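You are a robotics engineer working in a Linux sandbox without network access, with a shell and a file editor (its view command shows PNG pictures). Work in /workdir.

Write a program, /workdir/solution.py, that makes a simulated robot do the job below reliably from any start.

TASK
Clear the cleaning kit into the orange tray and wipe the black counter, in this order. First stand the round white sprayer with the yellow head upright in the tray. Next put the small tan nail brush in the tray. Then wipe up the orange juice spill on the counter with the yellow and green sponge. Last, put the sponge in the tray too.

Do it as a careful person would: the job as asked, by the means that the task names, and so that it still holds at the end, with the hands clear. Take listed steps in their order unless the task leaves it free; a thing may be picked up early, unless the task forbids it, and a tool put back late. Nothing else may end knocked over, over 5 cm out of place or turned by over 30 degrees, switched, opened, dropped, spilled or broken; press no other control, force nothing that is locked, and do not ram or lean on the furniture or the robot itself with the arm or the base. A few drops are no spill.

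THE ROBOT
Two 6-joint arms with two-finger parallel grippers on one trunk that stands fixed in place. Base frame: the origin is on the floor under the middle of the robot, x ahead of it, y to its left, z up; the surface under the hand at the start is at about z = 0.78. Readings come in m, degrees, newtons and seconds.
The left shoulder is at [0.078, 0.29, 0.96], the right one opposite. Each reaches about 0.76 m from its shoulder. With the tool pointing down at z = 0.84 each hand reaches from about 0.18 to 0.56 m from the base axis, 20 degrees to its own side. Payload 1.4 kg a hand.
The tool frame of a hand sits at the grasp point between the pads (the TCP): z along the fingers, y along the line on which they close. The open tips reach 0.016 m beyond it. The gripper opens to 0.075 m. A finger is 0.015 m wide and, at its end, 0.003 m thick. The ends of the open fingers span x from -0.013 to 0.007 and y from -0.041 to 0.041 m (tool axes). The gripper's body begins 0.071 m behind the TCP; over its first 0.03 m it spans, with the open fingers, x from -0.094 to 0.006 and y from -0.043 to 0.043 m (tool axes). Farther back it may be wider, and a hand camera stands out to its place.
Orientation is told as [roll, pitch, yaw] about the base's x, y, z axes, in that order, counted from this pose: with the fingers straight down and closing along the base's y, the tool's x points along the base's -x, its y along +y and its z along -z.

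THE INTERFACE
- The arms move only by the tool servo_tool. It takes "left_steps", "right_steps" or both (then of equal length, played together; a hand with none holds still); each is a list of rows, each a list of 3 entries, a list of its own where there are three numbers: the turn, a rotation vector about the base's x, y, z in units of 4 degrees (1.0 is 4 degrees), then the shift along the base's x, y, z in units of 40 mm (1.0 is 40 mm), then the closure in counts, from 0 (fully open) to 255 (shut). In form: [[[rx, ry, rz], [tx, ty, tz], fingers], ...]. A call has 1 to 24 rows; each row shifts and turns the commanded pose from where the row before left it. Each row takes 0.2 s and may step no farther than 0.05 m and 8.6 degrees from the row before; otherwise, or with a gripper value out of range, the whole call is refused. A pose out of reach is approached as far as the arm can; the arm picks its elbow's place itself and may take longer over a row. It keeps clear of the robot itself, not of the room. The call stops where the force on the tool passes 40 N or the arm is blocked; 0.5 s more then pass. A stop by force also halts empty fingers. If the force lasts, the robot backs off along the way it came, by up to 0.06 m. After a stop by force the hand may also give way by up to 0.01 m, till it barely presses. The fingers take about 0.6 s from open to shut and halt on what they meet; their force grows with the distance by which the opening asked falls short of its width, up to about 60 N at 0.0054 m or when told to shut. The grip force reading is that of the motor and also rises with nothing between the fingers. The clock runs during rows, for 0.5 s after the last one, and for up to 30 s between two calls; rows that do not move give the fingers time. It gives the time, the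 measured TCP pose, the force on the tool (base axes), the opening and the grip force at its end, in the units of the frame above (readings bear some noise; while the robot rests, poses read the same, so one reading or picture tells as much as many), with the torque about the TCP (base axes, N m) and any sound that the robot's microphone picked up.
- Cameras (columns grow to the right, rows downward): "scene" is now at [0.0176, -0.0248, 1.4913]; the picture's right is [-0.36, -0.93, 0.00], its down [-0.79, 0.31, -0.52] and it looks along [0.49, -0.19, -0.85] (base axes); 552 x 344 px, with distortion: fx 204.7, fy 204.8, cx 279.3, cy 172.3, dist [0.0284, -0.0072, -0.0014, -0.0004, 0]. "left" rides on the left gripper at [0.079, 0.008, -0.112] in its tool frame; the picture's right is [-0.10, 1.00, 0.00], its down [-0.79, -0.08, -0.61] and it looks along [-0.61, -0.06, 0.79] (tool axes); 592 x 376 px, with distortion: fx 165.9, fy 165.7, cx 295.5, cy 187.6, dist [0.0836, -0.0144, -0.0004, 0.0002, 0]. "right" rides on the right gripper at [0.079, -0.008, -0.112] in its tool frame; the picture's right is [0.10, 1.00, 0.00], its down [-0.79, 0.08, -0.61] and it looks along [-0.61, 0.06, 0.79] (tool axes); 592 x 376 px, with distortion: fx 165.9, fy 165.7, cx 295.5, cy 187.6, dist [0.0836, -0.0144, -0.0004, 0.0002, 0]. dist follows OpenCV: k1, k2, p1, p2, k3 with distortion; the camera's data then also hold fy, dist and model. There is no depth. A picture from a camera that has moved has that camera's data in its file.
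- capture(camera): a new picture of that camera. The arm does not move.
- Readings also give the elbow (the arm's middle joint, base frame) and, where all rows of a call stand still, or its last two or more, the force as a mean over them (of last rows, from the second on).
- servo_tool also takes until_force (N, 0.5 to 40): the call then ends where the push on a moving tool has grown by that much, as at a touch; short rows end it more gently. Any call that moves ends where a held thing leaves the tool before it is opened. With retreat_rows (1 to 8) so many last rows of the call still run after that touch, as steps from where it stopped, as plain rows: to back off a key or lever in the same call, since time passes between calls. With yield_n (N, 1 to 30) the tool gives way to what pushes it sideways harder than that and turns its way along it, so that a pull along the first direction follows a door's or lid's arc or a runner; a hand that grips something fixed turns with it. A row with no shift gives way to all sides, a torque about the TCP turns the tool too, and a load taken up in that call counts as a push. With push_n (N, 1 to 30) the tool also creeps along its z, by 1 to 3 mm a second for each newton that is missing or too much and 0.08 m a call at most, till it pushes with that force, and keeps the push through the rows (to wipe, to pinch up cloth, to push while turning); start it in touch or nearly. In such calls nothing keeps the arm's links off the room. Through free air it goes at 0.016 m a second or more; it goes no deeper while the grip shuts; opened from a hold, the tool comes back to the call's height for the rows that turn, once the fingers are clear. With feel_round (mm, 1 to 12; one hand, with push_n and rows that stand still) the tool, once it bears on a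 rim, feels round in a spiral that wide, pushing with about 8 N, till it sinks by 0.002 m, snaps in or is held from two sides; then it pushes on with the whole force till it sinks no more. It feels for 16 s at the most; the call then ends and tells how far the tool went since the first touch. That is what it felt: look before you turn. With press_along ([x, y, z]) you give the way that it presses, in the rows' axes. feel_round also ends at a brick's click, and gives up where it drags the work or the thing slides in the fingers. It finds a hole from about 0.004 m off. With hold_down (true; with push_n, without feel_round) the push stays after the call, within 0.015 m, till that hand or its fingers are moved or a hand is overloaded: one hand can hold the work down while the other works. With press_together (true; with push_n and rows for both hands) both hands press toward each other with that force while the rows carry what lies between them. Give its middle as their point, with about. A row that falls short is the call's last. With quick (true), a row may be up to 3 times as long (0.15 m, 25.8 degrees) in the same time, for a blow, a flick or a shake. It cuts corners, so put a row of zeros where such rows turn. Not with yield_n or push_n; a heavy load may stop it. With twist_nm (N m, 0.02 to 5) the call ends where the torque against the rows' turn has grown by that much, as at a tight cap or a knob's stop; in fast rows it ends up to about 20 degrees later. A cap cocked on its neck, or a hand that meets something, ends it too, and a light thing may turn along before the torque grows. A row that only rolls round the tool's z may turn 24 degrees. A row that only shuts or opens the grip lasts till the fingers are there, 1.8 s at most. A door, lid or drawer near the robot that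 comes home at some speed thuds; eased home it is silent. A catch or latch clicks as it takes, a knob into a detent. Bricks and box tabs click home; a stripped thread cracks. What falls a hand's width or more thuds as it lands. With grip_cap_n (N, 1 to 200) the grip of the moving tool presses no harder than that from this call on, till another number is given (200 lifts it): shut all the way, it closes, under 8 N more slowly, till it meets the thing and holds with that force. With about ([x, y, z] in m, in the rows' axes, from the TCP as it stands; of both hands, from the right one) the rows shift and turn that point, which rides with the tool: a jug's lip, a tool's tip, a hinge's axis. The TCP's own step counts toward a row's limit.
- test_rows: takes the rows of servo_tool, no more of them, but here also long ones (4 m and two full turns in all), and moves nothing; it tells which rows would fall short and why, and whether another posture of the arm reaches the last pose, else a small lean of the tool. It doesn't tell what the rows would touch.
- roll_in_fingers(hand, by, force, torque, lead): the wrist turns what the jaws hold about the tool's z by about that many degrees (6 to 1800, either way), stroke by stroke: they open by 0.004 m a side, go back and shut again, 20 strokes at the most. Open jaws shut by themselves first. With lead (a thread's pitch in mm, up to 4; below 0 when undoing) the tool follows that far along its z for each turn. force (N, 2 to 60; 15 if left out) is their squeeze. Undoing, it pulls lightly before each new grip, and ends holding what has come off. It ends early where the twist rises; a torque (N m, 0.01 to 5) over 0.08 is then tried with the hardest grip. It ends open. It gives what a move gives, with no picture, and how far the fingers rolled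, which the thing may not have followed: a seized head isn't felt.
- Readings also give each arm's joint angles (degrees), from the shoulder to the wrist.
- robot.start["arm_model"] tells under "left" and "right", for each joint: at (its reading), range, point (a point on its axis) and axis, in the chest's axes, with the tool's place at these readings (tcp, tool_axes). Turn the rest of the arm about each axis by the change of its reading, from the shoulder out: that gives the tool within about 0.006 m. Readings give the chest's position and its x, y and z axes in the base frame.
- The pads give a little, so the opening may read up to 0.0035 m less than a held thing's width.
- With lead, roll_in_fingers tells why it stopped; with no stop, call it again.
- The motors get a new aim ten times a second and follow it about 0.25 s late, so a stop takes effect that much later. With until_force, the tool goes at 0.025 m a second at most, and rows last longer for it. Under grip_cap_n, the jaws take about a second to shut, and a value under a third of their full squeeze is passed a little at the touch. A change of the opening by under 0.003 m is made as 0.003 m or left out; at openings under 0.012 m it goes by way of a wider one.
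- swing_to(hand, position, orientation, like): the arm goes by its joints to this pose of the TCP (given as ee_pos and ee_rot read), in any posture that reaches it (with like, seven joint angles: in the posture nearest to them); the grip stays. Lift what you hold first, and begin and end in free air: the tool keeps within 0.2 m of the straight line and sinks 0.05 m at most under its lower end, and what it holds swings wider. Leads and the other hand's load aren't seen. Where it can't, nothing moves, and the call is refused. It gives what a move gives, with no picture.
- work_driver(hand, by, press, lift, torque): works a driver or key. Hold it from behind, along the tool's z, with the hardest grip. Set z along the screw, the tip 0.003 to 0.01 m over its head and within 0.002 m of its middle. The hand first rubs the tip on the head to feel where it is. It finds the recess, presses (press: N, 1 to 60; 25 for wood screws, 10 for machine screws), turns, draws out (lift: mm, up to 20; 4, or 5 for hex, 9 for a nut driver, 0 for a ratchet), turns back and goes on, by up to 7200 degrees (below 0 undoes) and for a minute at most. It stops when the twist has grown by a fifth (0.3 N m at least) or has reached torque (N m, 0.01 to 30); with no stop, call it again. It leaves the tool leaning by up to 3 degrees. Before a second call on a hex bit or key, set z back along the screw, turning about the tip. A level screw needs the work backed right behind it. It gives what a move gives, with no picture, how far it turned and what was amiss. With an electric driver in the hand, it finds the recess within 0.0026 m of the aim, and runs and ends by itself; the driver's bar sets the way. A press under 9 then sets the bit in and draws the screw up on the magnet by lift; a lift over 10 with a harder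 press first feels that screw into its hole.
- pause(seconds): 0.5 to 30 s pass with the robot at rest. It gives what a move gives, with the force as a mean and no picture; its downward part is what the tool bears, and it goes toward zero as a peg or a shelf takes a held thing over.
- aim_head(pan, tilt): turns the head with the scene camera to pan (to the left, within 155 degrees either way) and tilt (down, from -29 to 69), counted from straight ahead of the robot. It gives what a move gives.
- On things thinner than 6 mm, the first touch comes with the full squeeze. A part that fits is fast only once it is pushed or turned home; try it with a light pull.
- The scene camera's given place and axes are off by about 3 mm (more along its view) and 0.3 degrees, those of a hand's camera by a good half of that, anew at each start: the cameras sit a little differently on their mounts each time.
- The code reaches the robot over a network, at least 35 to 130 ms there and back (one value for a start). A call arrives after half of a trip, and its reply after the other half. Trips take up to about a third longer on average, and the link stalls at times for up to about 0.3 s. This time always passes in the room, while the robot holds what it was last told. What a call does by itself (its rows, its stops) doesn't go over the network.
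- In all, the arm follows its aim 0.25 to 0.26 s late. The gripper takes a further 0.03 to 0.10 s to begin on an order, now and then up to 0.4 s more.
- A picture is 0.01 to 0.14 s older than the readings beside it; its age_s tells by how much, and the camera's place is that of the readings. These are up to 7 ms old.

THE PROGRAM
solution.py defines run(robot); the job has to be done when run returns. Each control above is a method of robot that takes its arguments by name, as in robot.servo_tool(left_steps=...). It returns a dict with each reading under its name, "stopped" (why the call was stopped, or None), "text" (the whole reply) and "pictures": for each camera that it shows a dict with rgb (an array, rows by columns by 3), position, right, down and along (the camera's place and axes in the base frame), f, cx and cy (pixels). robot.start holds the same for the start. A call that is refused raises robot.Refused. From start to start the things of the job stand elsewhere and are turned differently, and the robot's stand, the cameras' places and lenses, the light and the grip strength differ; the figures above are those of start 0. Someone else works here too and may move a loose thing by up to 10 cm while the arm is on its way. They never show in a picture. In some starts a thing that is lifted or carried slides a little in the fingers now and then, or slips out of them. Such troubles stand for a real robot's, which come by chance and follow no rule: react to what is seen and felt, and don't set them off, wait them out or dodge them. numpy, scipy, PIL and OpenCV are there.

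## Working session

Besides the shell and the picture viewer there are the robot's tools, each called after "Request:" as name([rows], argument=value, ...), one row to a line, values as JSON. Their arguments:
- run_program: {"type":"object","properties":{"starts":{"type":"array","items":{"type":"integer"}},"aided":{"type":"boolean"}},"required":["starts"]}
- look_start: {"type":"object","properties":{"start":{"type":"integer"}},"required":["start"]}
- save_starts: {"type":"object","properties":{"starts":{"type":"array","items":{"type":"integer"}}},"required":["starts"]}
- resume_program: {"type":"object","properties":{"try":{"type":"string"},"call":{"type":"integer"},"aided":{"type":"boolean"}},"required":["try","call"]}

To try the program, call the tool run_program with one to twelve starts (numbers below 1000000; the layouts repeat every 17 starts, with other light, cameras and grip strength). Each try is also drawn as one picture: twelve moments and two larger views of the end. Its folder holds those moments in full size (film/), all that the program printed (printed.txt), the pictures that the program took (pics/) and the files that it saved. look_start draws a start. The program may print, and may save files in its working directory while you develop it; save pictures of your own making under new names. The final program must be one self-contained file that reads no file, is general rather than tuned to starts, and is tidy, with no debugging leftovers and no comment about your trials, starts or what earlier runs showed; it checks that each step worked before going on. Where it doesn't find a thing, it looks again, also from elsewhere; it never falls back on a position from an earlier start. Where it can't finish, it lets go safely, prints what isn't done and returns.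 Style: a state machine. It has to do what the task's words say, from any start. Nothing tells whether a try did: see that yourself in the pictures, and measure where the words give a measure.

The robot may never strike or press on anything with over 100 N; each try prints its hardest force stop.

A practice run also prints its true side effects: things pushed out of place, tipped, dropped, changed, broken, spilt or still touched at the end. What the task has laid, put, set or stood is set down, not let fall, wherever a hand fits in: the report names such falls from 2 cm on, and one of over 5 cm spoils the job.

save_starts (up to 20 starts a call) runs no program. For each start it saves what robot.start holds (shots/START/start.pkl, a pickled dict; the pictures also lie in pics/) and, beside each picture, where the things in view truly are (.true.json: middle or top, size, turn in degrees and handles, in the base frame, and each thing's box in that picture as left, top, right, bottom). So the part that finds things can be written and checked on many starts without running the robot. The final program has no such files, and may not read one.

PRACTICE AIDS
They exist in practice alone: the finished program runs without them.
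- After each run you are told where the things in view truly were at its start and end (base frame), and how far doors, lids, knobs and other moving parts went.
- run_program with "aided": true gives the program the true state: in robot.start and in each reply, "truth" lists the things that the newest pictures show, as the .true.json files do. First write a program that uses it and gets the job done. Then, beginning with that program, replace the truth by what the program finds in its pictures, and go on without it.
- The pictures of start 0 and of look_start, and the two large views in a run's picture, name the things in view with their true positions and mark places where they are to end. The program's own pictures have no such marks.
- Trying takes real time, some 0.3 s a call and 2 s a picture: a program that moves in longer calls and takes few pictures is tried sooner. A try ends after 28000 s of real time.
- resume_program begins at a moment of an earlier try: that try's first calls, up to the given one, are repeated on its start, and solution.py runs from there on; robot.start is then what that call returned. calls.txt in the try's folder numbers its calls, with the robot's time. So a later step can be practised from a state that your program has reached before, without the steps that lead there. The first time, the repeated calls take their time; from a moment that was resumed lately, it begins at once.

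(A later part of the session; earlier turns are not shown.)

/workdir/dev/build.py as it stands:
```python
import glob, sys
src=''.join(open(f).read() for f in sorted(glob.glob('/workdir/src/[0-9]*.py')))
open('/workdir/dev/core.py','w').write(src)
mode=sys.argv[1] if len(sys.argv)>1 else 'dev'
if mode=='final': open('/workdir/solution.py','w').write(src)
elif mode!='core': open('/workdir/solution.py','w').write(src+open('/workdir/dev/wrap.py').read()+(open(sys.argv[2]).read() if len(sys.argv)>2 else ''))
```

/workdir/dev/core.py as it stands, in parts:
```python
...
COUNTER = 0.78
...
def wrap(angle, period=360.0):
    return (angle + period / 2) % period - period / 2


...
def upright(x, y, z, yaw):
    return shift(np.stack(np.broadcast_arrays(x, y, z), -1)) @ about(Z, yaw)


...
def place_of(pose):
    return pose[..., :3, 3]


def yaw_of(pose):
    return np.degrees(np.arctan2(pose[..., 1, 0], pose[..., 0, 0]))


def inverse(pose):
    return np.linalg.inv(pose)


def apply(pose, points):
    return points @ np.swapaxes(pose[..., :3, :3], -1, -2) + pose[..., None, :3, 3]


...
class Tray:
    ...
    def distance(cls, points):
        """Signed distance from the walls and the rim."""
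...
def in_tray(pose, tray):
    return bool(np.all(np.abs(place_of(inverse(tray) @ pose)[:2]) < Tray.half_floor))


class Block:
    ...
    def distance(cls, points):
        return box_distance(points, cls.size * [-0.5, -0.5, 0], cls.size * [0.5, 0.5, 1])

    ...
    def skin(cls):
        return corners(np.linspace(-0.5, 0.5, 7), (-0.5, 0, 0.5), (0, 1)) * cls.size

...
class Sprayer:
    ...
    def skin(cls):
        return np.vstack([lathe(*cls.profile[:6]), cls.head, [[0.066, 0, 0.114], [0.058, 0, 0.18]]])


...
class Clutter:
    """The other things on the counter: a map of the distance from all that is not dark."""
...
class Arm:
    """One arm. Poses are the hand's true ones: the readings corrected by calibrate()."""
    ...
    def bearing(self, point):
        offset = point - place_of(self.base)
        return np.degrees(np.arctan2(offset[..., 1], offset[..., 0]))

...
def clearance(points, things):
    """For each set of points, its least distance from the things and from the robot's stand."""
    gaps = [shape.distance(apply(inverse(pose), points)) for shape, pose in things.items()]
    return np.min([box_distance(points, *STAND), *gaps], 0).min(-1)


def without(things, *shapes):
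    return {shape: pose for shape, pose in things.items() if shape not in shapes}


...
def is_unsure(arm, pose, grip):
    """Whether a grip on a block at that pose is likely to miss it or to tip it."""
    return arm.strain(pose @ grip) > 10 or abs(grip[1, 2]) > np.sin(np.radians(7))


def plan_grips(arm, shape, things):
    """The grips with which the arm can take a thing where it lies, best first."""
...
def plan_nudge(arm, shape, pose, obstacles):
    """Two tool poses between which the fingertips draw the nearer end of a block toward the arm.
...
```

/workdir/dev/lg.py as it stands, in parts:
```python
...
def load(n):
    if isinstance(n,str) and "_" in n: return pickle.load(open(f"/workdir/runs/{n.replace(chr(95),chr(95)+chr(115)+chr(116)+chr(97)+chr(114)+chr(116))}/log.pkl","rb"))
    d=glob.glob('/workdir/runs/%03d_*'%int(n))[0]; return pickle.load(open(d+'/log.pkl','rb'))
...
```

```bash
cd /workdir; cat src/30_vision.py
```

```text
# ---------------------------------------------------------------- vision

class View:
    """A picture and its camera. For a hand camera, hand is the tool's pose in the camera's frame."""

    # Hue range, saturation range and least chroma (of 255).
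    COLOURS = {"orange": (3, 17, 0.30, 1.0, 18), "tan": (18, 38, 0.28, 0.85, 14),
               "green": (90, 165, 0.12, 1.0, 6), "yellow": (39, 66, 0.38, 1.0, 10)}

    def __init__(self, picture, hand=None, opening=None):
        axes = np.array([picture["right"], picture["down"], picture["along"]], float).T
        self.pose = shift(picture["position"])
        self.pose[:3, :3] = Rotation.from_matrix(axes).as_matrix()
        self.focal = picture["f"]
        self.matrix = np.array([[picture["f"], 0, picture["cx"]],
                                [0, picture.get("fy", picture["f"]), picture["cy"]], [0, 0, 1.0]])
        self.lens = np.array(picture.get("dist", np.zeros(5)), float)
        self.image = white_balanced(developed(np.asarray(picture["rgb"], np.float32)))
        self.hue, self.saturation, value = cv2.split(cv2.cvtColor(self.image / 255, cv2.COLOR_RGB2HSV))
        self.value = value * 255
        hidden = np.ones(self.value.shape, bool)
        hidden[1:-1, 1:-1] = False
        if hand is not None:
            hidden |= self.silhouette(self.pose @ hand, Gripper.solids(opening))
        self.hidden = grown(hidden, 4)

    def project(self, points):
        """Pixels of base-frame points."""
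        local = apply(inverse(self.pose), points)
        x, y = np.moveaxis(local[..., :2] / np.maximum(local[..., 2:], 1e-3), -1, 0)
        k1, k2, p1, p2, k3 = self.lens
        r = np.minimum(x * x + y * y, 4.5)
        gain = 1 + r * (k1 + r * (k2 + r * k3))
        flat = np.stack([x * gain + 2 * p1 * x * y + p2 * (r + 2 * x * x),
                         y * gain + 2 * p2 * x * y + p1 * (r + 2 * y * y)], -1)
        return np.clip(flat * np.diag(self.matrix)[:2] + self.matrix[:2, 2], -3000, 3000)

    def rays(self, pixels):
        """Directions of pixels in the camera's own axes."""
        if len(pixels) == 0:
            return np.zeros((0, 3))
        flat = cv2.undistortPointsIter(np.asarray(pixels, float).reshape(-1, 1, 2), self.matrix,
                                       self.lens, None, None, (3, 30, 1e-6))[:, 0]
        return unit(np.c_[flat, np.ones(len(flat))])

    def on_level(self, pixels, height):
        """Where the pixels' rays come down to that height."""
        rays = self.rays(pixels) @ self.pose[:3, :3].T
        eye = place_of(self.pose)
        return eye + rays * ((height - eye[2]) / np.minimum(rays[:, 2], -0.02))[:, None]

    def looks_down_on(self, pose):
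        """Whether a thing is seen steeply enough to tell where it is."""
        x, y, z = place_of(self.pose - pose)
        return np.hypot(x, y) < 1.2 * z

    def silhouette(self, pose, solids):
        mask = np.zeros(self.value.shape, np.uint8)
        for solid in solids:
            points = apply(pose, solid)
            points = points[apply(inverse(self.pose), points)[:, 2] > 0.005]
            if len(points) > 2:
                hull = cv2.convexHull(self.project(points).astype(np.float32))
                cv2.fillConvexPoly(mask, np.round(hull * 8).astype(np.int32), 1, shift=3)
        return mask > 0

    def mask(self, colour):
        if colour == "sponge":
            return closed(self.mask("green") | self.mask("yellow"))
        if colour == "rough":
            smooth = cv2.GaussianBlur(self.value, (0, 0), 1.5) + 1e-3
            return cv2.GaussianBlur(np.abs(self.value / smooth - 1), (0, 0), 1.5) > 0.028
        if colour == "white":
            return (self.saturation < 0.25) & (self.value > 62)
        hue0, hue1, least, most, chroma = self.COLOURS[colour]
        mask = ((self.hue >= hue0) & (self.hue <= hue1) & (self.saturation >= least)
                & (self.saturation <= most) & (self.value * self.saturation >= chroma))
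        return closed(mask) if colour == "green" else mask

    def outline(self, blob):
        """Rays along the part of a blob's edge that is in plain view, to a fraction of a pixel."""
        contours = cv2.findContours(blob.astype(np.uint8), cv2.RETR_EXTERNAL, cv2.CHAIN_APPROX_NONE)[0]
        edge = gaussian_filter1d(max(contours, key=len)[:, 0].astype(float), 1.5, axis=0, mode="wrap")
        along = unit(np.roll(edge, -1, 0) - np.roll(edge, 1, 0))
        outward = np.c_[-along[:, 1], along[:, 0]]
        samples = edge[:, None] + outward[:, None] * np.arange(-3, 3.6, 0.5)[:, None]
        colour = np.stack([map_coordinates(self.image[..., k], samples[..., ::-1].transpose(2, 0, 1),
                                           order=1, mode="nearest") for k in range(3)], -1)
        contrast = colour[:, :1] - colour[:, -1:]
        strength = (contrast ** 2).sum(-1)
        inside = np.clip(((colour - colour[:, -1:]) * contrast).sum(-1) / (strength + 1e-6), 0, 1)
        column, row = np.round(edge).astype(int).T
        keep = ~self.hidden[row, column] & (strength[:, 0] > 100)
        pixels = (edge + outward * (inside.sum(1, keepdims=True) / 2 - 3.25))[keep]
        return self.rays(pixels[::1 + len(pixels) // 250])

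    def gaps(self, pose, solids, rays):
        """By how many pixels each ray passes outside the solids, when they are at that pose."""
        to_camera = inverse(self.pose) @ pose
        gaps = []
        for solid in solids:
            seen = unit(apply(to_camera, solid))
            axis = unit(seen.sum(0))
            across = unit(np.cross(axis, Y))
            flat = seen @ np.c_[across, np.cross(axis, across)] / np.maximum(seen @ axis, 0.05)[:, None]
            hull = seen[cv2.convexHull(flat.astype(np.float32), returnPoints=False)[:, 0]]
            gaps.append((rays @ unit(np.cross(np.roll(hull, -1, 0), hull)).T).max(1))
        return np.min(gaps, 0) * self.focal


def developed(image):
    """The image with less grain; a very dark one is also brightened."""
    level = max(np.percentile(image.max(-1), 80), 1.0)
    if level > 58:
        return cv2.GaussianBlur(image, (0, 0), 0.7)
    return (100 * (cv2.GaussianBlur(image, (0, 0), 1.2) / level) ** 0.75).astype(np.float32)


def white_balanced(image):
    """The image with its colour cast taken out, so that what is nearly grey in it comes out grey."""
    pixels = image[::4, ::4].reshape(-1, 3)
    pixels = pixels[(pixels.min(1) > 35) & (pixels.max(1) < 240)]
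    tints, cast = pixels / pixels.mean(1, keepdims=True), np.ones(3, np.float32)
    for play in (0.2, 0.1, 0.06):
        grey = tints[np.abs(tints - cast).max(1) < play]
        if len(grey) > 100:
            cast = np.median(grey, 0)
    return image / cast


def grown(mask, radius):
    disc = cv2.getStructuringElement(cv2.MORPH_ELLIPSE, (2 * radius + 1, 2 * radius + 1))
    return cv2.dilate(mask.astype(np.uint8), disc) > 0


def closed(mask):
    return cv2.morphologyEx(mask.astype(np.uint8), cv2.MORPH_CLOSE, np.ones((3, 3))) > 0


def blobs(mask, least=15):
    """The mask's connected patches, largest first."""
    mask = cv2.morphologyEx(mask.astype(np.uint8), cv2.MORPH_OPEN, np.ones((3, 3)))
    _, labels, stats, _ = cv2.connectedComponentsWithStats(mask)
    order = 1 + np.argsort(-stats[1:, cv2.CC_STAT_AREA])
    return [labels == k for k in order if stats[k, cv2.CC_STAT_AREA] >= least]


def specks(mask, most=15):
    """The mask's patches of no more than a few pixels."""
    _, labels, stats, _ = cv2.connectedComponentsWithStats(mask.astype(np.uint8))
    return mask & (stats[labels, cv2.CC_STAT_AREA] <= most)


def hull_of(blob):
    hull = cv2.convexHull(pixels_of(blob).astype(np.int32))
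    return cv2.fillConvexPoly(np.zeros(blob.shape, np.uint8), hull, 1) > 0


def pixels_of(mask):
    return np.argwhere(mask)[:, ::-1]


def footprint(view, blob, height):
    """Middle, length, width and yaw of the smallest rectangle round a blob at that height."""
    points = view.on_level(pixels_of(blob & grown(~blob, 1)), height)[:, :2]
    middle, sides, yaw = cv2.minAreaRect(points.astype(np.float32))
    return np.array(middle), max(sides), min(sides), yaw + (90 if sides[1] > sides[0] else 0)


def refine(view, shape, pose, edges, spread, scales=(6, 2.5, 1.0), pivot=None):
    """Fit a pose to outline rays (by colour); spread holds the play along and about the axes.

    The axes are the base's, through the thing's origin, unless a pivot's pose gives others.
    Returns the pose and the share of the rays that lie on its outline.
    """
    free = np.flatnonzero(spread)
    pivot = shift(place_of(pose)) if pivot is None else pivot
    local = inverse(pivot) @ pose

    def posed(x):
        change = np.zeros(6)
        change[free] = x
        return pivot @ shift(change[:3]) @ turn(change[3:]) @ local

    def residuals(x):
        trial = posed(x)
        return np.concatenate([view.gaps(trial, shape.parts[c], rays) for c, rays in edges.items()])

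    x, gaps = robust_fit(residuals, np.asarray(spread)[free], scales)
    return posed(x), np.mean(np.abs(gaps) < 1.3)


def filled(view, shape, pose, colour):
    """How much of a thing's visible silhouette has its colour, and how much of it is visible."""
    region = view.silhouette(pose, shape.parts[colour])
    visible = region & ~view.hidden
    return view.mask(colour)[visible].sum() / max(visible.sum(), 1), visible.sum() / max(region.sum(), 1)


def find_tray(view, last=None):
    """The tray's pose; given its last pose, most of it may be hidden."""
    patches = blobs(view.mask("orange"), 100)[:3]
    rays = np.vstack([np.zeros((0, 3))] + [view.outline(blob) for blob in patches])
    if len(rays) < 40:
        return None
    middle, _, _, yaw = footprint(view, patches[0], COUNTER + Tray.rim)
    guesses = ([] if last is None else [last]) + [upright(*middle, COUNTER, yaw + extra) for extra in (0, 90)]
    best, best_share = None, 0.55 if last is None else 0.25
    for guess in guesses:
        pose, _ = refine(view, Tray, guess, {"orange": rays}, (0.05, 0.05, 0, 0, 0, 20))
        share = outline_found(view, Tray, pose, "orange", rays)
        if share > best_share:
            best, best_share = pose, share + 0.03
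    return best


def find_either_way(view, shape, tray, last=None):
    """A thing's shape as it lies, tumbled or not, and its pose; None if it is not seen."""
    pose = find_thing(view, shape, tray, last)
    if shape is Sprayer or (pose is not None and in_tray(pose, tray)):
        return None if pose is None else (shape, pose)
    best, best_match = None, 0.6
    for way in (shape, *TUMBLED[shape]):
        pose = find_thing(view, way, tray, last) if way.tumbled else pose
        match = 0.0 if pose is None else layers_match(view, way, pose) + 0.05 * (not way.tumbled)
        if match > best_match:
            best, best_match = (way, pose), match
        if match > 0.9:
            break
    return best


def layers_match(view, shape, pose, rigour=0.2):
    """The share of a block's silhouette in which its top's colour is there or not as it should be.

    Where the other layer should show its colour and does not, that counts less by rigour.
    """
    (top_colour, top), (other_colour, other) = shape.layers.items()
    seen = [view.silhouette(pose, [solid]) & ~view.hidden for solid in (top, other)]
    whole = seen[0] | seen[1]
    eye, outward = place_of(inverse(pose) @ view.pose), top.mean(0) - other.mean(0)
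    top_seen = seen[0] if (eye - top.mean(0)) @ outward > 0 else seen[0] & ~seen[1]
    if not whole.any():
        return 0.0
    coloured = view.mask(top_colour)
    worth = 1 - rigour * ~(top_seen | coloured | view.mask(other_colour))
    if top_colour == "tan" and coloured[whole].any():
        # Through the bristles the wood looks paler and rough; the juice is of a deeper colour.
        tones = view.saturation[whole & coloured]
        coloured &= (view.saturation > 0.84 * np.percentile(tones, 80)) | ~view.mask("rough")
        worth *= 1 - 3 * max(np.median(tones) - 0.5, 0)
    return np.mean(((coloured == top_seen) * worth)[whole])


def find_thing(view, shape, tray, last=None):
    """The pose of a thing of the kit. Given its last pose, it is sought near that, height included."""
    play = 0.0 if last is None else 0.008
    if shape is Sprayer:
        return find_sprayer(view, play, last)
    if shape.tumbled:
        return find_tumbled(view, shape, *((np.eye(4), 0.88) if last is None else (last, 0.05)))
    if last is None or in_tray(last, tray):
        pose = find_block(view, BrushTop if shape is Brush else SpongeTop, tray, 0.15, play)
        if pose is not None and in_tray(pose, tray):
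            return pose
    return find_block(view, shape, *((np.eye(4), 0.88) if last is None else (last, 0.15)), play)


def find_block(view, shape, near, reach, height_play):
    """The pose of the brush or the sponge lying flat within reach of another pose."""
    (colour, _), = shape.parts.items()
    best, best_score = None, 0.62
    for blob in block_patches(view, colour, view.mask(colour)):
        middle, length, _, yaw = footprint(view, blob, COUNTER + shape.size[2] - 0.006)
        rays = view.outline(blob)
        if not 0.04 < length < 0.26 or len(rays) < 20:
            continue
        if np.linalg.norm(middle - near[:2, 3]) > reach:
            continue
        if shape is Sponge and not is_sponge_coloured(view, blob):
            continue
        for guess in block_guesses(view, shape, blob, middle, length, yaw):
            for play in (height_play, 0.0):
                pose, share = refine(view, shape, guess, {colour: rays}, (0.03, 0.03, play, 0, 0, 30))
                if -0.007 < pose[2, 3] - COUNTER < 0.014:
                    break
            fill, visible = filled(view, shape, pose, colour)
            score = outline_found(view, shape, pose, colour, rays) * fill + 0.05 * share
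            if visible > 0.45 and score > best_score:
                best, best_score = pose, score
            if score > 0.92:
                break
    return best


def find_tumbled(view, shape, near, reach):
    """The pose of a block on its side or on its back; the bristles may hide part of the brush's wood."""
    (colour, _), = shape.parts.items()
    best, best_score = None, 0.0
    for blob in map(hull_of, block_patches(view, colour, closed(view.mask(colour)))):
        middle, length, _, yaw = footprint(view, blob, COUNTER + shape.size[2] / 2)
        rays = view.outline(blob)
        if not 0.04 < length < 0.26 or len(rays) < 20 or np.linalg.norm(middle - near[:2, 3]) > reach:
            continue
        for extra in range(0, 360, 45):
            pose, _ = refine(view, shape, upright(*middle, COUNTER, yaw + extra), {colour: rays},
                             (0.03, 0.03, 0, 0, 0, 30))
            region = view.silhouette(pose, shape.parts[colour]) & ~view.hidden
            overlap = (region & blob).sum() / ((region | blob) & ~view.hidden).sum()
            fit = overlap * (1 + outline_found(view, shape, pose, colour, rays)) / 2
            score = fit * layers_match(view, shape, pose, 1.0) if fit > 0.58 else 0.0
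            if score > best_score:
                best, best_score = pose, score
    return best


def sponge_lies_flat(view, spot):
    """Whether the sponge is seen to lie level near that spot, rather than tilted or lifted."""
    for shape in (SpongeTop, Sponge):
        (colour, solids), = shape.parts.items()
        for blob in blobs(view.mask(colour) & grown(view.silhouette(spot, solids), 30), 500)[:1]:
            rays = view.outline(blob)
            if len(rays) > 40:
                spread = 0.02, 0.02, 0.008, 0, 0, 20
                pose, share = refine(view, shape, spot, {colour: rays}, spread, (20, 6, 1.0))
                if share > 0.6 and pose[2, 3] < spot[2, 3] + 0.014:
                    return True
    return False


def block_patches(view, colour, mask):
    """The patches of a mask that may be a block."""
    patches = blobs(mask, 30)[:6]
    if colour == "tan":
        patches += [part for blob in patches[:3] for part in blobs(paler_part(view, blob), 30)[:1]]
    return patches


def paler_part(view, blob):
    """Where the brush and the juice run into each other, the brush is the paler and brighter one."""
    core = blob & ~grown(~blob, 2)
    if not core.any():
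        return core
    level, _ = cv2.threshold((255 * view.saturation[core]).astype(np.uint8), 0, 1, cv2.THRESH_OTSU)
    pale = blob & (255 * view.saturation <= level)
    pale = cv2.morphologyEx(pale.astype(np.uint8), cv2.MORPH_OPEN, np.ones((5, 5))) > 0
    if not pale.any() or not (core & ~pale).any():
        return pale
    return pale & (np.percentile(view.value[pale], 70) > 1.2 * np.median(view.value[core & ~pale]))


def block_guesses(view, shape, blob, middle, length, yaw):
    """Poses to start a fit from: the blob's own, then its ends, as it may run into a neighbour."""
    for extra in (0, 90, 45, -45):
        yield upright(*middle, COUNTER, yaw + extra)
    if length > 1.2 * shape.size[0]:
        for end, extra in itertools.product((-1, 1), (0, 90, 45, -45)):
            spare = length - (shape.size[0] if extra == 0 else 0.055)
            yield upright(*middle, COUNTER, yaw) @ upright(end * spare / 2, 0, 0, extra)


def outline_found(view, shape, pose, colour, rays):
    """The share of a thing's expected outline along which an edge was seen."""
    region = view.silhouette(pose, shape.parts[colour])
    expected = pixels_of(region & grown(~region, 1) & ~view.hidden)
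    rays = rays[np.abs(view.gaps(pose, shape.parts[colour], rays)) < 1.2 + len(expected) / 400]
    if len(expected) < 10 or len(rays) < 10:
        return 0.0
    nearest = np.arccos(np.clip(view.rays(expected) @ rays.T, -1, 1).max(1)) * view.focal
    return np.mean(nearest < 2.5)


def is_sponge_coloured(view, blob):
    """Green alone may be soap, yellow alone the sprayer; the sponge's green is the darker one."""
    green, yellow = (blob & view.mask("green")).sum(), (blob & view.mask("yellow")).sum()
    return green > 0.03 * blob.sum() and (yellow > 0.02 * blob.sum()
                                          or np.median(view.saturation[blob]) < 0.6)


def sprayer_heads(view):
    """The patches that may be the sprayer's head: yellow, and in part purer than the sponge."""
    pure = view.saturation > 0.72
    return [blob for blob in blobs(view.mask("yellow"), 15)[:5] if pure[blob].mean() > 0.2]


def find_sprayer(view, height_play=0.0, last=None):
    """The pose of the sprayer standing upright; given its last pose, turned about like that."""
    best, best_score = None, 0.6
    tilt_play = 250 * height_play
    for blob in sprayer_heads(view):
        middle, _, _, yaw = footprint(view, blob, COUNTER + 0.176)
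        edges = {"yellow": view.outline(blob)}
        if len(edges["yellow"]) < 12:
            continue
        yaws = yaw + np.array([0, 180, 90, -90]) if last is None else [yaw_of(last)]
        guesses = [upright(*middle, COUNTER, guess) @ shift([-0.008, 0, 0]) for guess in yaws]
        for guess in ([] if last is None else [last]) + guesses:
            pose, _ = refine(view, Sprayer, guess, edges, (0.03, 0.03, 0, 0, 0, 40), (4, 1.5))
            pose, score = fit_sprayer(view, pose, edges, (0.02, 0.02, height_play, tilt_play, tilt_play, 20))
            if score > best_score:
                best, best_score = pose, score
            if score > 0.88:
                return best
    return best


def fit_sprayer(view, pose, edges, spread):
    """Refine the sprayer's pose with the outline of its body as well; returns it with a score."""
    body = blobs(view.mask("white") & grown(view.silhouette(pose, Sprayer.parts["white"]), 9), 60)
    if not body:
        return pose, 0.0
    pose, _ = refine(view, Sprayer, pose, dict(edges, white=view.outline(body[0])), spread, (3, 1.0))
    on_head = np.mean(np.abs(view.gaps(pose, Sprayer.parts["yellow"], edges["yellow"])) < 1.5)
    fills = [filled(view, Sprayer, pose, colour)[0] for colour in Sprayer.parts]
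    return pose, (on_head + sum(fills)) / 3 if min(fills) > 0.45 else 0.0


def find_held(view, shape, tool, held):
    """A held thing's pose in the tool's frame, given how it was held before; None if unclear."""
    edges = {}
    for colour, solids in shape.parts.items():
        expected = view.silhouette(tool @ held, solids) & ~view.hidden
        patches = blobs(view.mask(colour) & grown(expected, 45), 100)
        if not patches:
            return None
        edges[colour] = view.outline(max(patches, key=lambda blob: (blob & expected).sum()))
    if min(map(len, edges.values())) < 20:
        return None
    best, best_share = None, 0.4
    for scales in ((2.5, 1.5), (12, 4, 1.5)):   # for a thing that has stayed, and for one that has slid
        pose, _ = refine(view, shape, tool @ held, edges, (0.005, 0.001, 0.005, 1, 10, 1), scales, tool)
        share = np.mean([outline_found(view, shape, pose, colour, rays) for colour, rays in edges.items()])
        if share > best_share and all(filled(view, shape, pose, colour)[0] > 0.6 for colour in edges):
            best, best_share = inverse(tool) @ pose, share
    return best


def covered(view, things):
    """The pixels that show the things."""
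    mask = np.zeros(view.value.shape, bool)
    for shape, pose in things.items():
        for solids in shape.parts.values():
            mask |= view.silhouette(pose, solids)
    return grown(mask, 2)


class Spill:
    """The juice: the largest flat tan patch with bare counter round it."""

    def __init__(self, view, patch):
        self.juice = self.outset = view.on_level(pixels_of(patch), COUNTER)
        self.brightness = np.median(view.value[patch])

    @classmethod
    def find(cls, view, things):
        known = covered(view, things)
        for patch in blobs(view.mask("tan") & ~known, 60):
            middle, length, width, _ = footprint(view, patch, COUNTER)
            border = grown(patch, 5) & ~grown(patch, 2) & ~known
            bare = np.mean(view.value[border] < 0.6 * np.median(view.value[patch]))
            if bare > 0.75 and 0.04 < width and length < 0.25 and np.linalg.norm(middle) < 0.8:
                return cls(view, patch)
        return None

    def look_again(self, view, things, clutter, for_drops=False):
        """Note the juice that is left; the film that a wipe leaves is much darker.

        A single drop is hardly larger than a pixel, and so it looks dimmer and paler.
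        """
        def nearby(mask, reach):
            points = view.on_level(pixels_of(mask & ~covered(view, things)), COUNTER)
            away = np.linalg.norm(points[:, None] - self.outset[::2], axis=-1).min(-1)
            return points[(away < reach) & (clutter.distance(points) > 0.005)]

        puddles = nearby(view.mask("tan") & (view.value > 0.55 * self.brightness), 0.05)
        self.juice = puddles if len(puddles) > 2 else puddles[:0]
        if for_drops:
            drops = specks(view.value > 0.43 * self.brightness) & (view.hue < 45) & (view.saturation > 0.1)
            self.juice = np.vstack([self.juice, nearby(drops, 0.02)])


class Clutter:
    """The other things on the counter: a map of the distance from all that is not dark."""

    CORNER, CELL, CELLS, HEIGHT = np.array([0.1, -0.8]), 0.005, (180, 320), 0.04

    def __init__(self, view, things, spill):
        cells = np.moveaxis(np.indices(self.CELLS), 0, -1) * self.CELL + self.CORNER
        pixels = view.project(np.insert(cells, 2, COUNTER, -1))
        juice = np.zeros(view.value.shape, bool)
        juice[tuple(np.round(view.project(spill.outset)).astype(int).T[::-1])] = True
        bright = (view.value > 0.6 * spill.brightness) & ~covered(view, things) & ~grown(juice, 3)
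        busy = np.any([np.zeros_like(bright), *blobs(bright, 30)], 0)
        taken = map_coordinates(busy, np.moveaxis(pixels[..., ::-1], -1, 0), order=0, cval=1)
        self.gaps = (distance_transform_edt(~taken) - distance_transform_edt(taken)) * self.CELL

    def distance(self, points):
        cells = np.moveaxis((points[..., :2] - self.CORNER) / self.CELL, -1, 0)
        beside = map_coordinates(self.gaps, cells, order=1, mode="nearest")
        return np.maximum(beside, points[..., 2] - COUNTER - self.HEIGHT)
```

```bash
cd /workdir; grep -v "^  #" runs/039_start97000/trace.txt | sed -n 18,50p | cut -c1-260
cat > dev/mc.py <<'E'
import sys; sys.path.insert(0,'/workdir/dev')
from lg import *
import core,os
class R:
    def __init__(s,st): s.start=st
def scenes():
    f='/workdir/dev/scenes.pkl'
    if os.path.exists(f): return pickle.load(open(f,'rb'))
    out={}
    for d in sorted(glob.glob('/workdir/runs/03[3-9]_*'))[::-1]:
        L=int(d.split('start')[1])%17
        if L in out and len(out[L])==3 or not os.path.exists(d+'/log.pkl'): continue
        log=pickle.load(open(d+'/log.pkl','rb')); o={'start':log[0][2]}
        for i,n,snap in [(i,s[0],s[1]) for i,e in enumerate(log) for s in e[1].get('states',[])]:
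            if n=='reach' and snap['shape'] in('Brush','Sponge') and snap['shape'] not in o: o[snap['shape']]=snap
        if len(o)==3: out[L]=o
    pickle.dump(out,open(f,'wb')); return out
def rebuild(o,kind,M=core):
    snap=o[kind]; cl=M.Clutter.__new__(M.Clutter); cl.__dict__.update(snap['clutter'])
    things={getattr(M,k):v for k,v in snap['things'].items()}
    arms=[]
    for side in('right','left'):
        arm=M.Arm(R(o['start']),side); a=snap['arms'][side]; arm.joint_error,arm.base_error=a['joint_error'],a['base_error']; arms.append(arm)
    return things,cl,arms
def sample(rng,shape,things,cl):
    while 1:
        p=things[shape]; r=rng.uniform(.04,.1); a=rng.uniform(0,2*np.pi)
        q=upright(p[0,3]+r*np.cos(a),p[1,3]+r*np.sin(a),COUNTER,yaw_of(p)+rng.uniform(-40,40))
        pts=apply(q,shape.skin())
        if in_tray(q,things[Tray]) or q[0,3]<.33: continue
        if clearance(pts,without(things,shape))>.004 and cl.distance(pts).min()>-.005: return q
if __name__=='__main__':
    S=scenes(); print(sorted(S)); rng=np.random.default_rng(0); bad=[]
    for L in sorted(S):
        line=''
        for kind in('Brush','Sponge'):
            things,cl,arms=rebuild(S[L],kind); shape=getattr(core,kind); c=Counter()
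            for k in range(40):
                q=sample(rng,shape,things,cl); T={**things,shape:q}
                able=[a for a in arms if plan_grips(a,shape,T)]
                arm=min(able or arms,key=lambda a:np.linalg.norm(place_of(q)-place_of(a.base)))
                g=plan_grips(arm,shape,T); n=plan_nudge(arm,shape,q,{**T,cl:np.eye(4)})
                r='none' if not g and not n else 'onlynudge' if not g else 'good' if not is_unsure(arm,q,g[0]) else 'nudge' if n else 'unsure'
                c[r]+=1
                if r!='good': bad.append((L,kind,r,q))
            line+=' %s (%.2f %.2f %4.0f) %-62s'%(kind,*things[shape][:2,3],yaw_of(things[shape]),dict(c))
        print(L,line,flush=True)
    pickle.dump(bad,open('/workdir/dev/bad.pkl','wb'))
E
python3 dev/build.py core; time python3 dev/mc.py
```

```text
    find_held (array([ 0.1043, -0.079 ,  0.2141]), array([-0.0017,  0.0005,  0.0011]))
    find_tray (0.428 -0.026 0.780 y90 t0)
    find_held (array([ 0.0152, -0.5989, -0.5539]), array([-0.0022, -0.0003,  0.0016]))
    find_held (array([-0.0337, -0.1776, -0.3312]), array([-0.0006,  0.    ,  0.0004]))
STATE survey Sprayer {'Tray': '(0.429 -0.026 0.780 y90 t0)', 'Brush': '(0.332 0.177 0.780 y15 t0)', 'Sponge': '(0.606 0.257 0.780 y14 t0)', 'Sprayer': '(0.463 -0.092 0.784 y30 t0)'} juice 554 cpu 3.5
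    find_tray (0.428 -0.026 0.780 y90 t0)
STATE choose Sprayer {'Tray': '(0.428 -0.026 0.780 y90 t0)', 'Sprayer': '(0.466 -0.092 0.784 y22 t0)', 'Brush': '(0.332 0.177 0.780 y15 t0)', 'Sponge': '(0.606 0.257 0.780 y15 t0)'} juice 550 cpu 4.0
    plan_grips lean 25 roll 0 yaw 180
    plan_grips lean 20 roll 0 yaw 180
STATE calibrate Brush {'Tray': '(0.428 -0.026 0.780 y90 t0)', 'Sprayer': '(0.466 -0.092 0.784 y22 t0)', 'Brush': '(0.332 0.177 0.780 y15 t0)', 'Sponge': '(0.606 0.257 0.780 y15 t0)'} juice 550 cpu 4.0
    find_tray (0.428 -0.026 0.780 y90 t0)
    calibrate (np.True_, array([-1.076 ,  0.3689,  0.199 ,  2.0377,  1.2705, -5.2829]), array([ 0.0051,  0.0023, -0.0037]))
STATE reach Brush {'Tray': '(0.428 -0.026 0.780 y90 t0)', 'Sprayer': '(0.466 -0.092 0.784 y22 t0)', 'Brush': '(0.332 0.177 0.780 y15 t0)', 'Sponge': '(0.606 0.257 0.780 y15 t0)'} juice 550 cpu 4.5
    plan_grips lean 20 roll 0 yaw 180
    look_closely Brush(0.324 0.180 0.778 y15 t0)
STATE grasp Brush {'Tray': '(0.428 -0.026 0.780 y90 t0)', 'Sprayer': '(0.466 -0.092 0.784 y22 t0)', 'Sponge': '(0.606 0.257 0.780 y15 t0)', 'Brush': '(0.324 0.180 0.780 y15 t0)'} juice 550 cpu 4.6
    look_closely Brush(0.349 0.137 0.779 y18 t0)
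SETBACK the nail brush has been moved
STATE recover Brush {'Tray': '(0.428 -0.026 0.780 y90 t0)', 'Sprayer': '(0.466 -0.092 0.784 y22 t0)', 'Sponge': '(0.606 0.257 0.780 y15 t0)', 'Brush': '(0.349 0.137 0.780 y18 t0)'} juice 550 cpu 4.8
STATE survey Brush {'Tray': '(0.428 -0.026 0.780 y90 t0)', 'Sprayer': '(0.466 -0.092 0.784 y22 t0)', 'Sponge': '(0.606 0.257 0.780 y15 t0)', 'Brush': '(0.349 0.137 0.780 y18 t0)'} juice 550 cpu 4.9
    find_tray (0.429 -0.027 0.780 y90 t0)
STATE choose Brush {'Tray': '(0.429 -0.027 0.780 y90 t0)', 'Sprayer': '(0.466 -0.092 0.784 y22 t0)', 'Brush': '(0.360 0.133 0.780 y20 t0)', 'Sponge': '(0.606 0.257 0.780 y14 t0)'} juice 552 cpu 6.0
    plan_grips []
    plan_grips []
STATE reach Brush {'Tray': '(0.429 -0.027 0.780 y90 t0)', 'Sprayer': '(0.466 -0.092 0.784 y22 t0)', 'Brush': '(0.360 0.133 0.780 y20 t0)', 'Sponge': '(0.606 0.257 0.780 y14 t0)'} juice 552 cpu 6.1
    plan_grips []
    plan_nudge None
SETBACK the nail brush is out of reach
STATE recover Brush {'Tray': '(0.429 -0.027 0.780 y90 t0)', 'Sprayer': '(0.466 -0.092 0.784 y22 t0)', 'Brush': '(0.360 0.133 0.780 y20 t0)', 'Sponge': '(0.606 0.257 0.780 y14 t0)'} juice 552 cpu 6.2
STATE survey Brush {'Tray': '(0.429 -0.027 0.780 y90 t0)', 'Sprayer': '(0.466 -0.092 0.784 y22 t0)', 'Brush': '(0.360 0.133 0.780 y20 t0)', 'Sponge': '(0.606 0.257 0.780 y14 t0)'} juice 552 cpu 6.2
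    find_tray (0.429 -0.027 0.780 y90 t0)
STATE choose Brush {'Tray': '(0.429 -0.027 0.780 y90 t0)', 'Sprayer': '(0.466 -0.092 0.784 y22 t0)', 'Brush': '(0.360 0.133 0.780 y20 t0)', 'Sponge': '(0.606 0.257 0.780 y15 t0)'} juice 549 cpu 7.4
    plan_grips []
[0, 1, 2, 3, 4, 5, 6, 7, 8, 9, 10, 11, 12, 13, 14, 15, 16]
0  Brush (0.45 0.15  165) {'good': 38, 'unsure': 1, 'none': 1}                           Sponge (0.67 0.21  147) {'good': 39, 'unsure': 1}                                     
1  Brush (0.35 0.32  108) {'good': 40}                                                   Sponge (0.61 0.26  164) {'good': 39, 'unsure': 1}                                     
2  Brush (0.39 0.26   98) {'good': 40}                                                   Sponge (0.63 0.19   68) {'good': 19, 'none': 8, 'nudge': 8, 'unsure': 5}              
3  Brush (0.30 0.32   60) {'good': 40}                                                   Sponge (0.56 0.22   65) {'good': 39, 'onlynudge': 1}                                  
4  Brush (0.37 0.31    7) {'good': 40}                                                   Sponge (0.68 0.27  174) {'good': 35, 'unsure': 5}                                     
5  Brush (0.34 0.16   38) {'good': 36, 'none': 2, 'unsure': 1, 'onlynudge': 1}           Sponge (0.63 0.20  136) {'good': 34, 'unsure': 4, 'none': 1, 'nudge': 1}              
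6  Brush (0.32 0.29  178) {'good': 37, 'unsure': 1, 'none': 2}                           Sponge (0.58 0.25  102) {'good': 30, 'nudge': 6, 'none': 1, 'onlynudge': 1, 'unsure': 2}
7  Brush (0.28 0.25  169) {'good': 40}                                                   Sponge (0.55 0.26  167) {'good': 40}                                                  
8  Brush (0.30 0.28   58) {'good': 40}                                                   Sponge (0.60 0.17   28) {'good': 39, 'none': 1}                                       
9  Brush (0.29 0.31  119) {'good': 40}                                                   Sponge (0.57 0.27   -3) {'good': 40}                                                  
10  Brush (0.36 0.17  107) {'good': 40}                                                   Sponge (0.70 0.19   12) {'good': 24, 'unsure': 10, 'nudge': 1, 'none': 5}             
11  Brush (0.33 0.25   11) {'good': 40}                                                   Sponge (0.57 0.18    1) {'good': 36, 'unsure': 3, 'none': 1}                          
12  Brush (0.32 0.19   68) {'good': 40}                                                   Sponge (0.59 0.18   -4) {'unsure': 1, 'good': 38, 'none': 1}                          
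13  Brush (0.39 0.23   27) {'good': 37, 'none': 1, 'onlynudge': 2}                        Sponge (0.63 0.28    2) {'good': 34, 'unsure': 5, 'none': 1}                          
14  Brush (0.26 0.29   68) {'good': 40}                                                   Sponge (0.55 0.20   38) {'good': 40}                                                  
15  Brush (0.33 0.17   14) {'good': 37, 'none': 2, 'unsure': 1}                           Sponge (0.60 0.25   14) {'good': 39, 'unsure': 1}                                     
16  Brush (0.38 0.18  138) {'good': 39, 'none': 1}                                        Sponge (0.65 0.26    9) {'good': 37, 'unsure': 2, 'nudge': 1}                         
real	3m13.884s
user	3m9.155s
sys	0m0.496s
```

```bash
cd /workdir; cat > dev/t70.py <<'E'
import sys; sys.path.insert(0,'/workdir/dev')
from mc import *
S=scenes(); bad=pickle.load(open('/workdir/dev/bad.pkl','rb'))
for L,kind,r,q in bad:
    if r not in('none',): continue
    things,cl,arms=rebuild(S[L],kind); shape=getattr(core,kind)
    print(L,kind,'(%.3f %.3f %4.0f)'%(*q[:2,3],wrap(yaw_of(q),180)),'tray gap %.3f'%Tray.distance(apply(inverse(things[Tray])@q,shape.skin())).min(),'dist',[round(float(np.linalg.norm(place_of(q-a.base)[:2])),3) for a in arms],'bearing',[round(float(a.bearing(place_of(q)))) for a in arms])
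print()
for d in sorted(glob.glob('/workdir/runs/0[23][0-9]_*')):
    if not os.path.exists(d+'/log.pkl') or not os.path.exists(d+'/printed.txt'): continue
    log=pickle.load(open(d+'/log.pkl','rb')); last={}; held=set()
    for i,n,snap in [(i,s[0],s[1]) for i,e in enumerate(log) for s in e[1].get('states',[])]:
        for a in snap['arms'].values():
            if a['load']: held.add(a['load'])
        if n=='nudge': held.add(snap['shape'])
        for k,p in snap['things'].items():
            if k in last and k not in held and np.linalg.norm(place_of(p-last[k]))>.03:
                print(os.path.basename(d),k,'(%.2f %.2f)->(%.2f %.2f)'%(*last[k][:2,3],*p[:2,3]),'d %.3f turn %.0f'%(np.linalg.norm(place_of(p-last[k])),wrap(yaw_of(p)-yaw_of(last[k]),180)))
            last[k]=p
E
time python3 dev/t70.py
```

```text
0 Brush (0.442 0.081    2) tray gap 0.017 dist [0.539, 0.44] bearing [45, -30]
2 Sponge (0.693 0.212  -87) tray gap 0.112 dist [0.814, 0.64] bearing [39, -8]
2 Sponge (0.685 0.181   79) tray gap 0.084 dist [0.789, 0.636] bearing [38, -11]
2 Sponge (0.613 0.138   71) tray gap 0.014 dist [0.706, 0.577] bearing [38, -16]
2 Sponge (0.664 0.220  -84) tray gap 0.097 dist [0.797, 0.609] bearing [41, -8]
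2 Sponge (0.670 0.183   70) tray gap 0.074 dist [0.779, 0.622] bearing [38, -11]
2 Sponge (0.682 0.244   79) tray gap 0.126 dist [0.826, 0.624] bearing [41, -5]
2 Sponge (0.691 0.198  -86) tray gap 0.103 dist [0.804, 0.64] bearing [38, -9]
2 Sponge (0.674 0.184   81) tray gap 0.077 dist [0.782, 0.625] bearing [38, -11]
5 Brush (0.348 0.110    4) tray gap 0.018 dist [0.501, 0.345] bearing [55, -33]
5 Brush (0.342 0.108   27) tray gap 0.018 dist [0.497, 0.341] bearing [55, -34]
5 Sponge (0.672 0.223  -82) tray gap 0.164 dist [0.805, 0.617] bearing [40, -7]
6 Brush (0.352 0.223   11) tray gap 0.017 dist [0.599, 0.302] bearing [61, -15]
6 Brush (0.360 0.220   20) tray gap 0.012 dist [0.6, 0.31] bearing [60, -15]
6 Sponge (0.506 0.209  -41) tray gap 0.016 dist [0.677, 0.455] bearing [49, -11]
8 Sponge (0.672 0.172   64) tray gap 0.168 dist [0.773, 0.625] bearing [38, -12]
10 Sponge (0.767 0.177   20) tray gap 0.168 dist [0.853, 0.718] bearing [34, -10]
10 Sponge (0.768 0.189   12) tray gap 0.169 dist [0.861, 0.717] bearing [35, -9]
10 Sponge (0.783 0.196   50) tray gap 0.182 dist [0.877, 0.73] bearing [34, -8]
10 Sponge (0.777 0.198   50) tray gap 0.179 dist [0.873, 0.725] bearing [35, -8]
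10 Sponge (0.774 0.183  -17) tray gap 0.168 dist [0.862, 0.724] bearing [34, -9]
11 Sponge (0.499 0.138   -6) tray gap 0.008 dist [0.62, 0.468] bearing [45, -20]
12 Sponge (0.518 0.147   -7) tray gap 0.017 dist [0.64, 0.483] bearing [44, -19]
13 Brush (0.410 0.178  -10) tray gap 0.006 dist [0.592, 0.37] bearing [54, -19]
13 Sponge (0.573 0.201   -0) tray gap 0.019 dist [0.717, 0.523] bearing [44, -11]
15 Brush (0.349 0.134   34) tray gap 0.009 dist [0.522, 0.333] bearing [56, -30]
15 Brush (0.378 0.136  -19) tray gap 0.010 dist [0.54, 0.358] bearing [54, -27]
16 Brush (0.449 0.128   -8) tray gap 0.007 dist [0.578, 0.425] bearing [48, -24]

020_start27 Brush (0.36 0.18)->(0.43 0.19) d 0.068 turn 3
021_start6006 Brush (0.33 0.17)->(0.38 0.21) d 0.070 turn 3
021_start7007 Brush (0.30 0.34)->(0.28 0.28) d 0.056 turn 1
024_start3003 Brush (0.35 0.25)->(0.43 0.30) d 0.094 turn 24
027_start31011 Brush (0.30 0.33)->(0.28 0.27) d 0.067 turn 2
029_start41 Brush (0.28 0.22)->(0.29 0.15) d 0.075 turn -4
030_start2 SpongeOnSide (0.51 0.38)->(0.43 0.40) d 0.083 turn 16
030_start2 Sponge (0.62 0.18)->(0.43 0.34) d 0.255 turn 87
031_start42006 Brush (0.37 0.18)->(0.45 0.19) d 0.083 turn 2
031_start42008 Brush (0.35 0.32)->(0.37 0.40) d 0.081 turn -3
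031_start42009 Brush (0.39 0.26)->(0.38 0.17) d 0.090 turn 0
031_start42012 Brush (0.32 0.16)->(0.43 0.14) d 0.104 turn -17
032_start53003 Brush (0.26 0.28)->(0.27 0.20) d 0.084 turn -2
033_start64002 Brush (0.27 0.27)->(0.28 0.22) d 0.058 turn 3
034_start75012 Brush (0.31 0.29)->(0.29 0.19) d 0.093 turn -0
035_start86005 Brush (0.39 0.26)->(0.38 0.16) d 0.098 turn -0
035_start86006 Brush (0.30 0.33)->(0.31 0.24) d 0.088 turn -2
039_start97000 Brush (0.32 0.18)->(0.35 0.14) d 0.050 turn 4
039_start97009 Brush (0.28 0.26)->(0.30 0.17) d 0.092 turn -5
real	0m9.490s
user	0m2.561s
sys	0m3.192s
```

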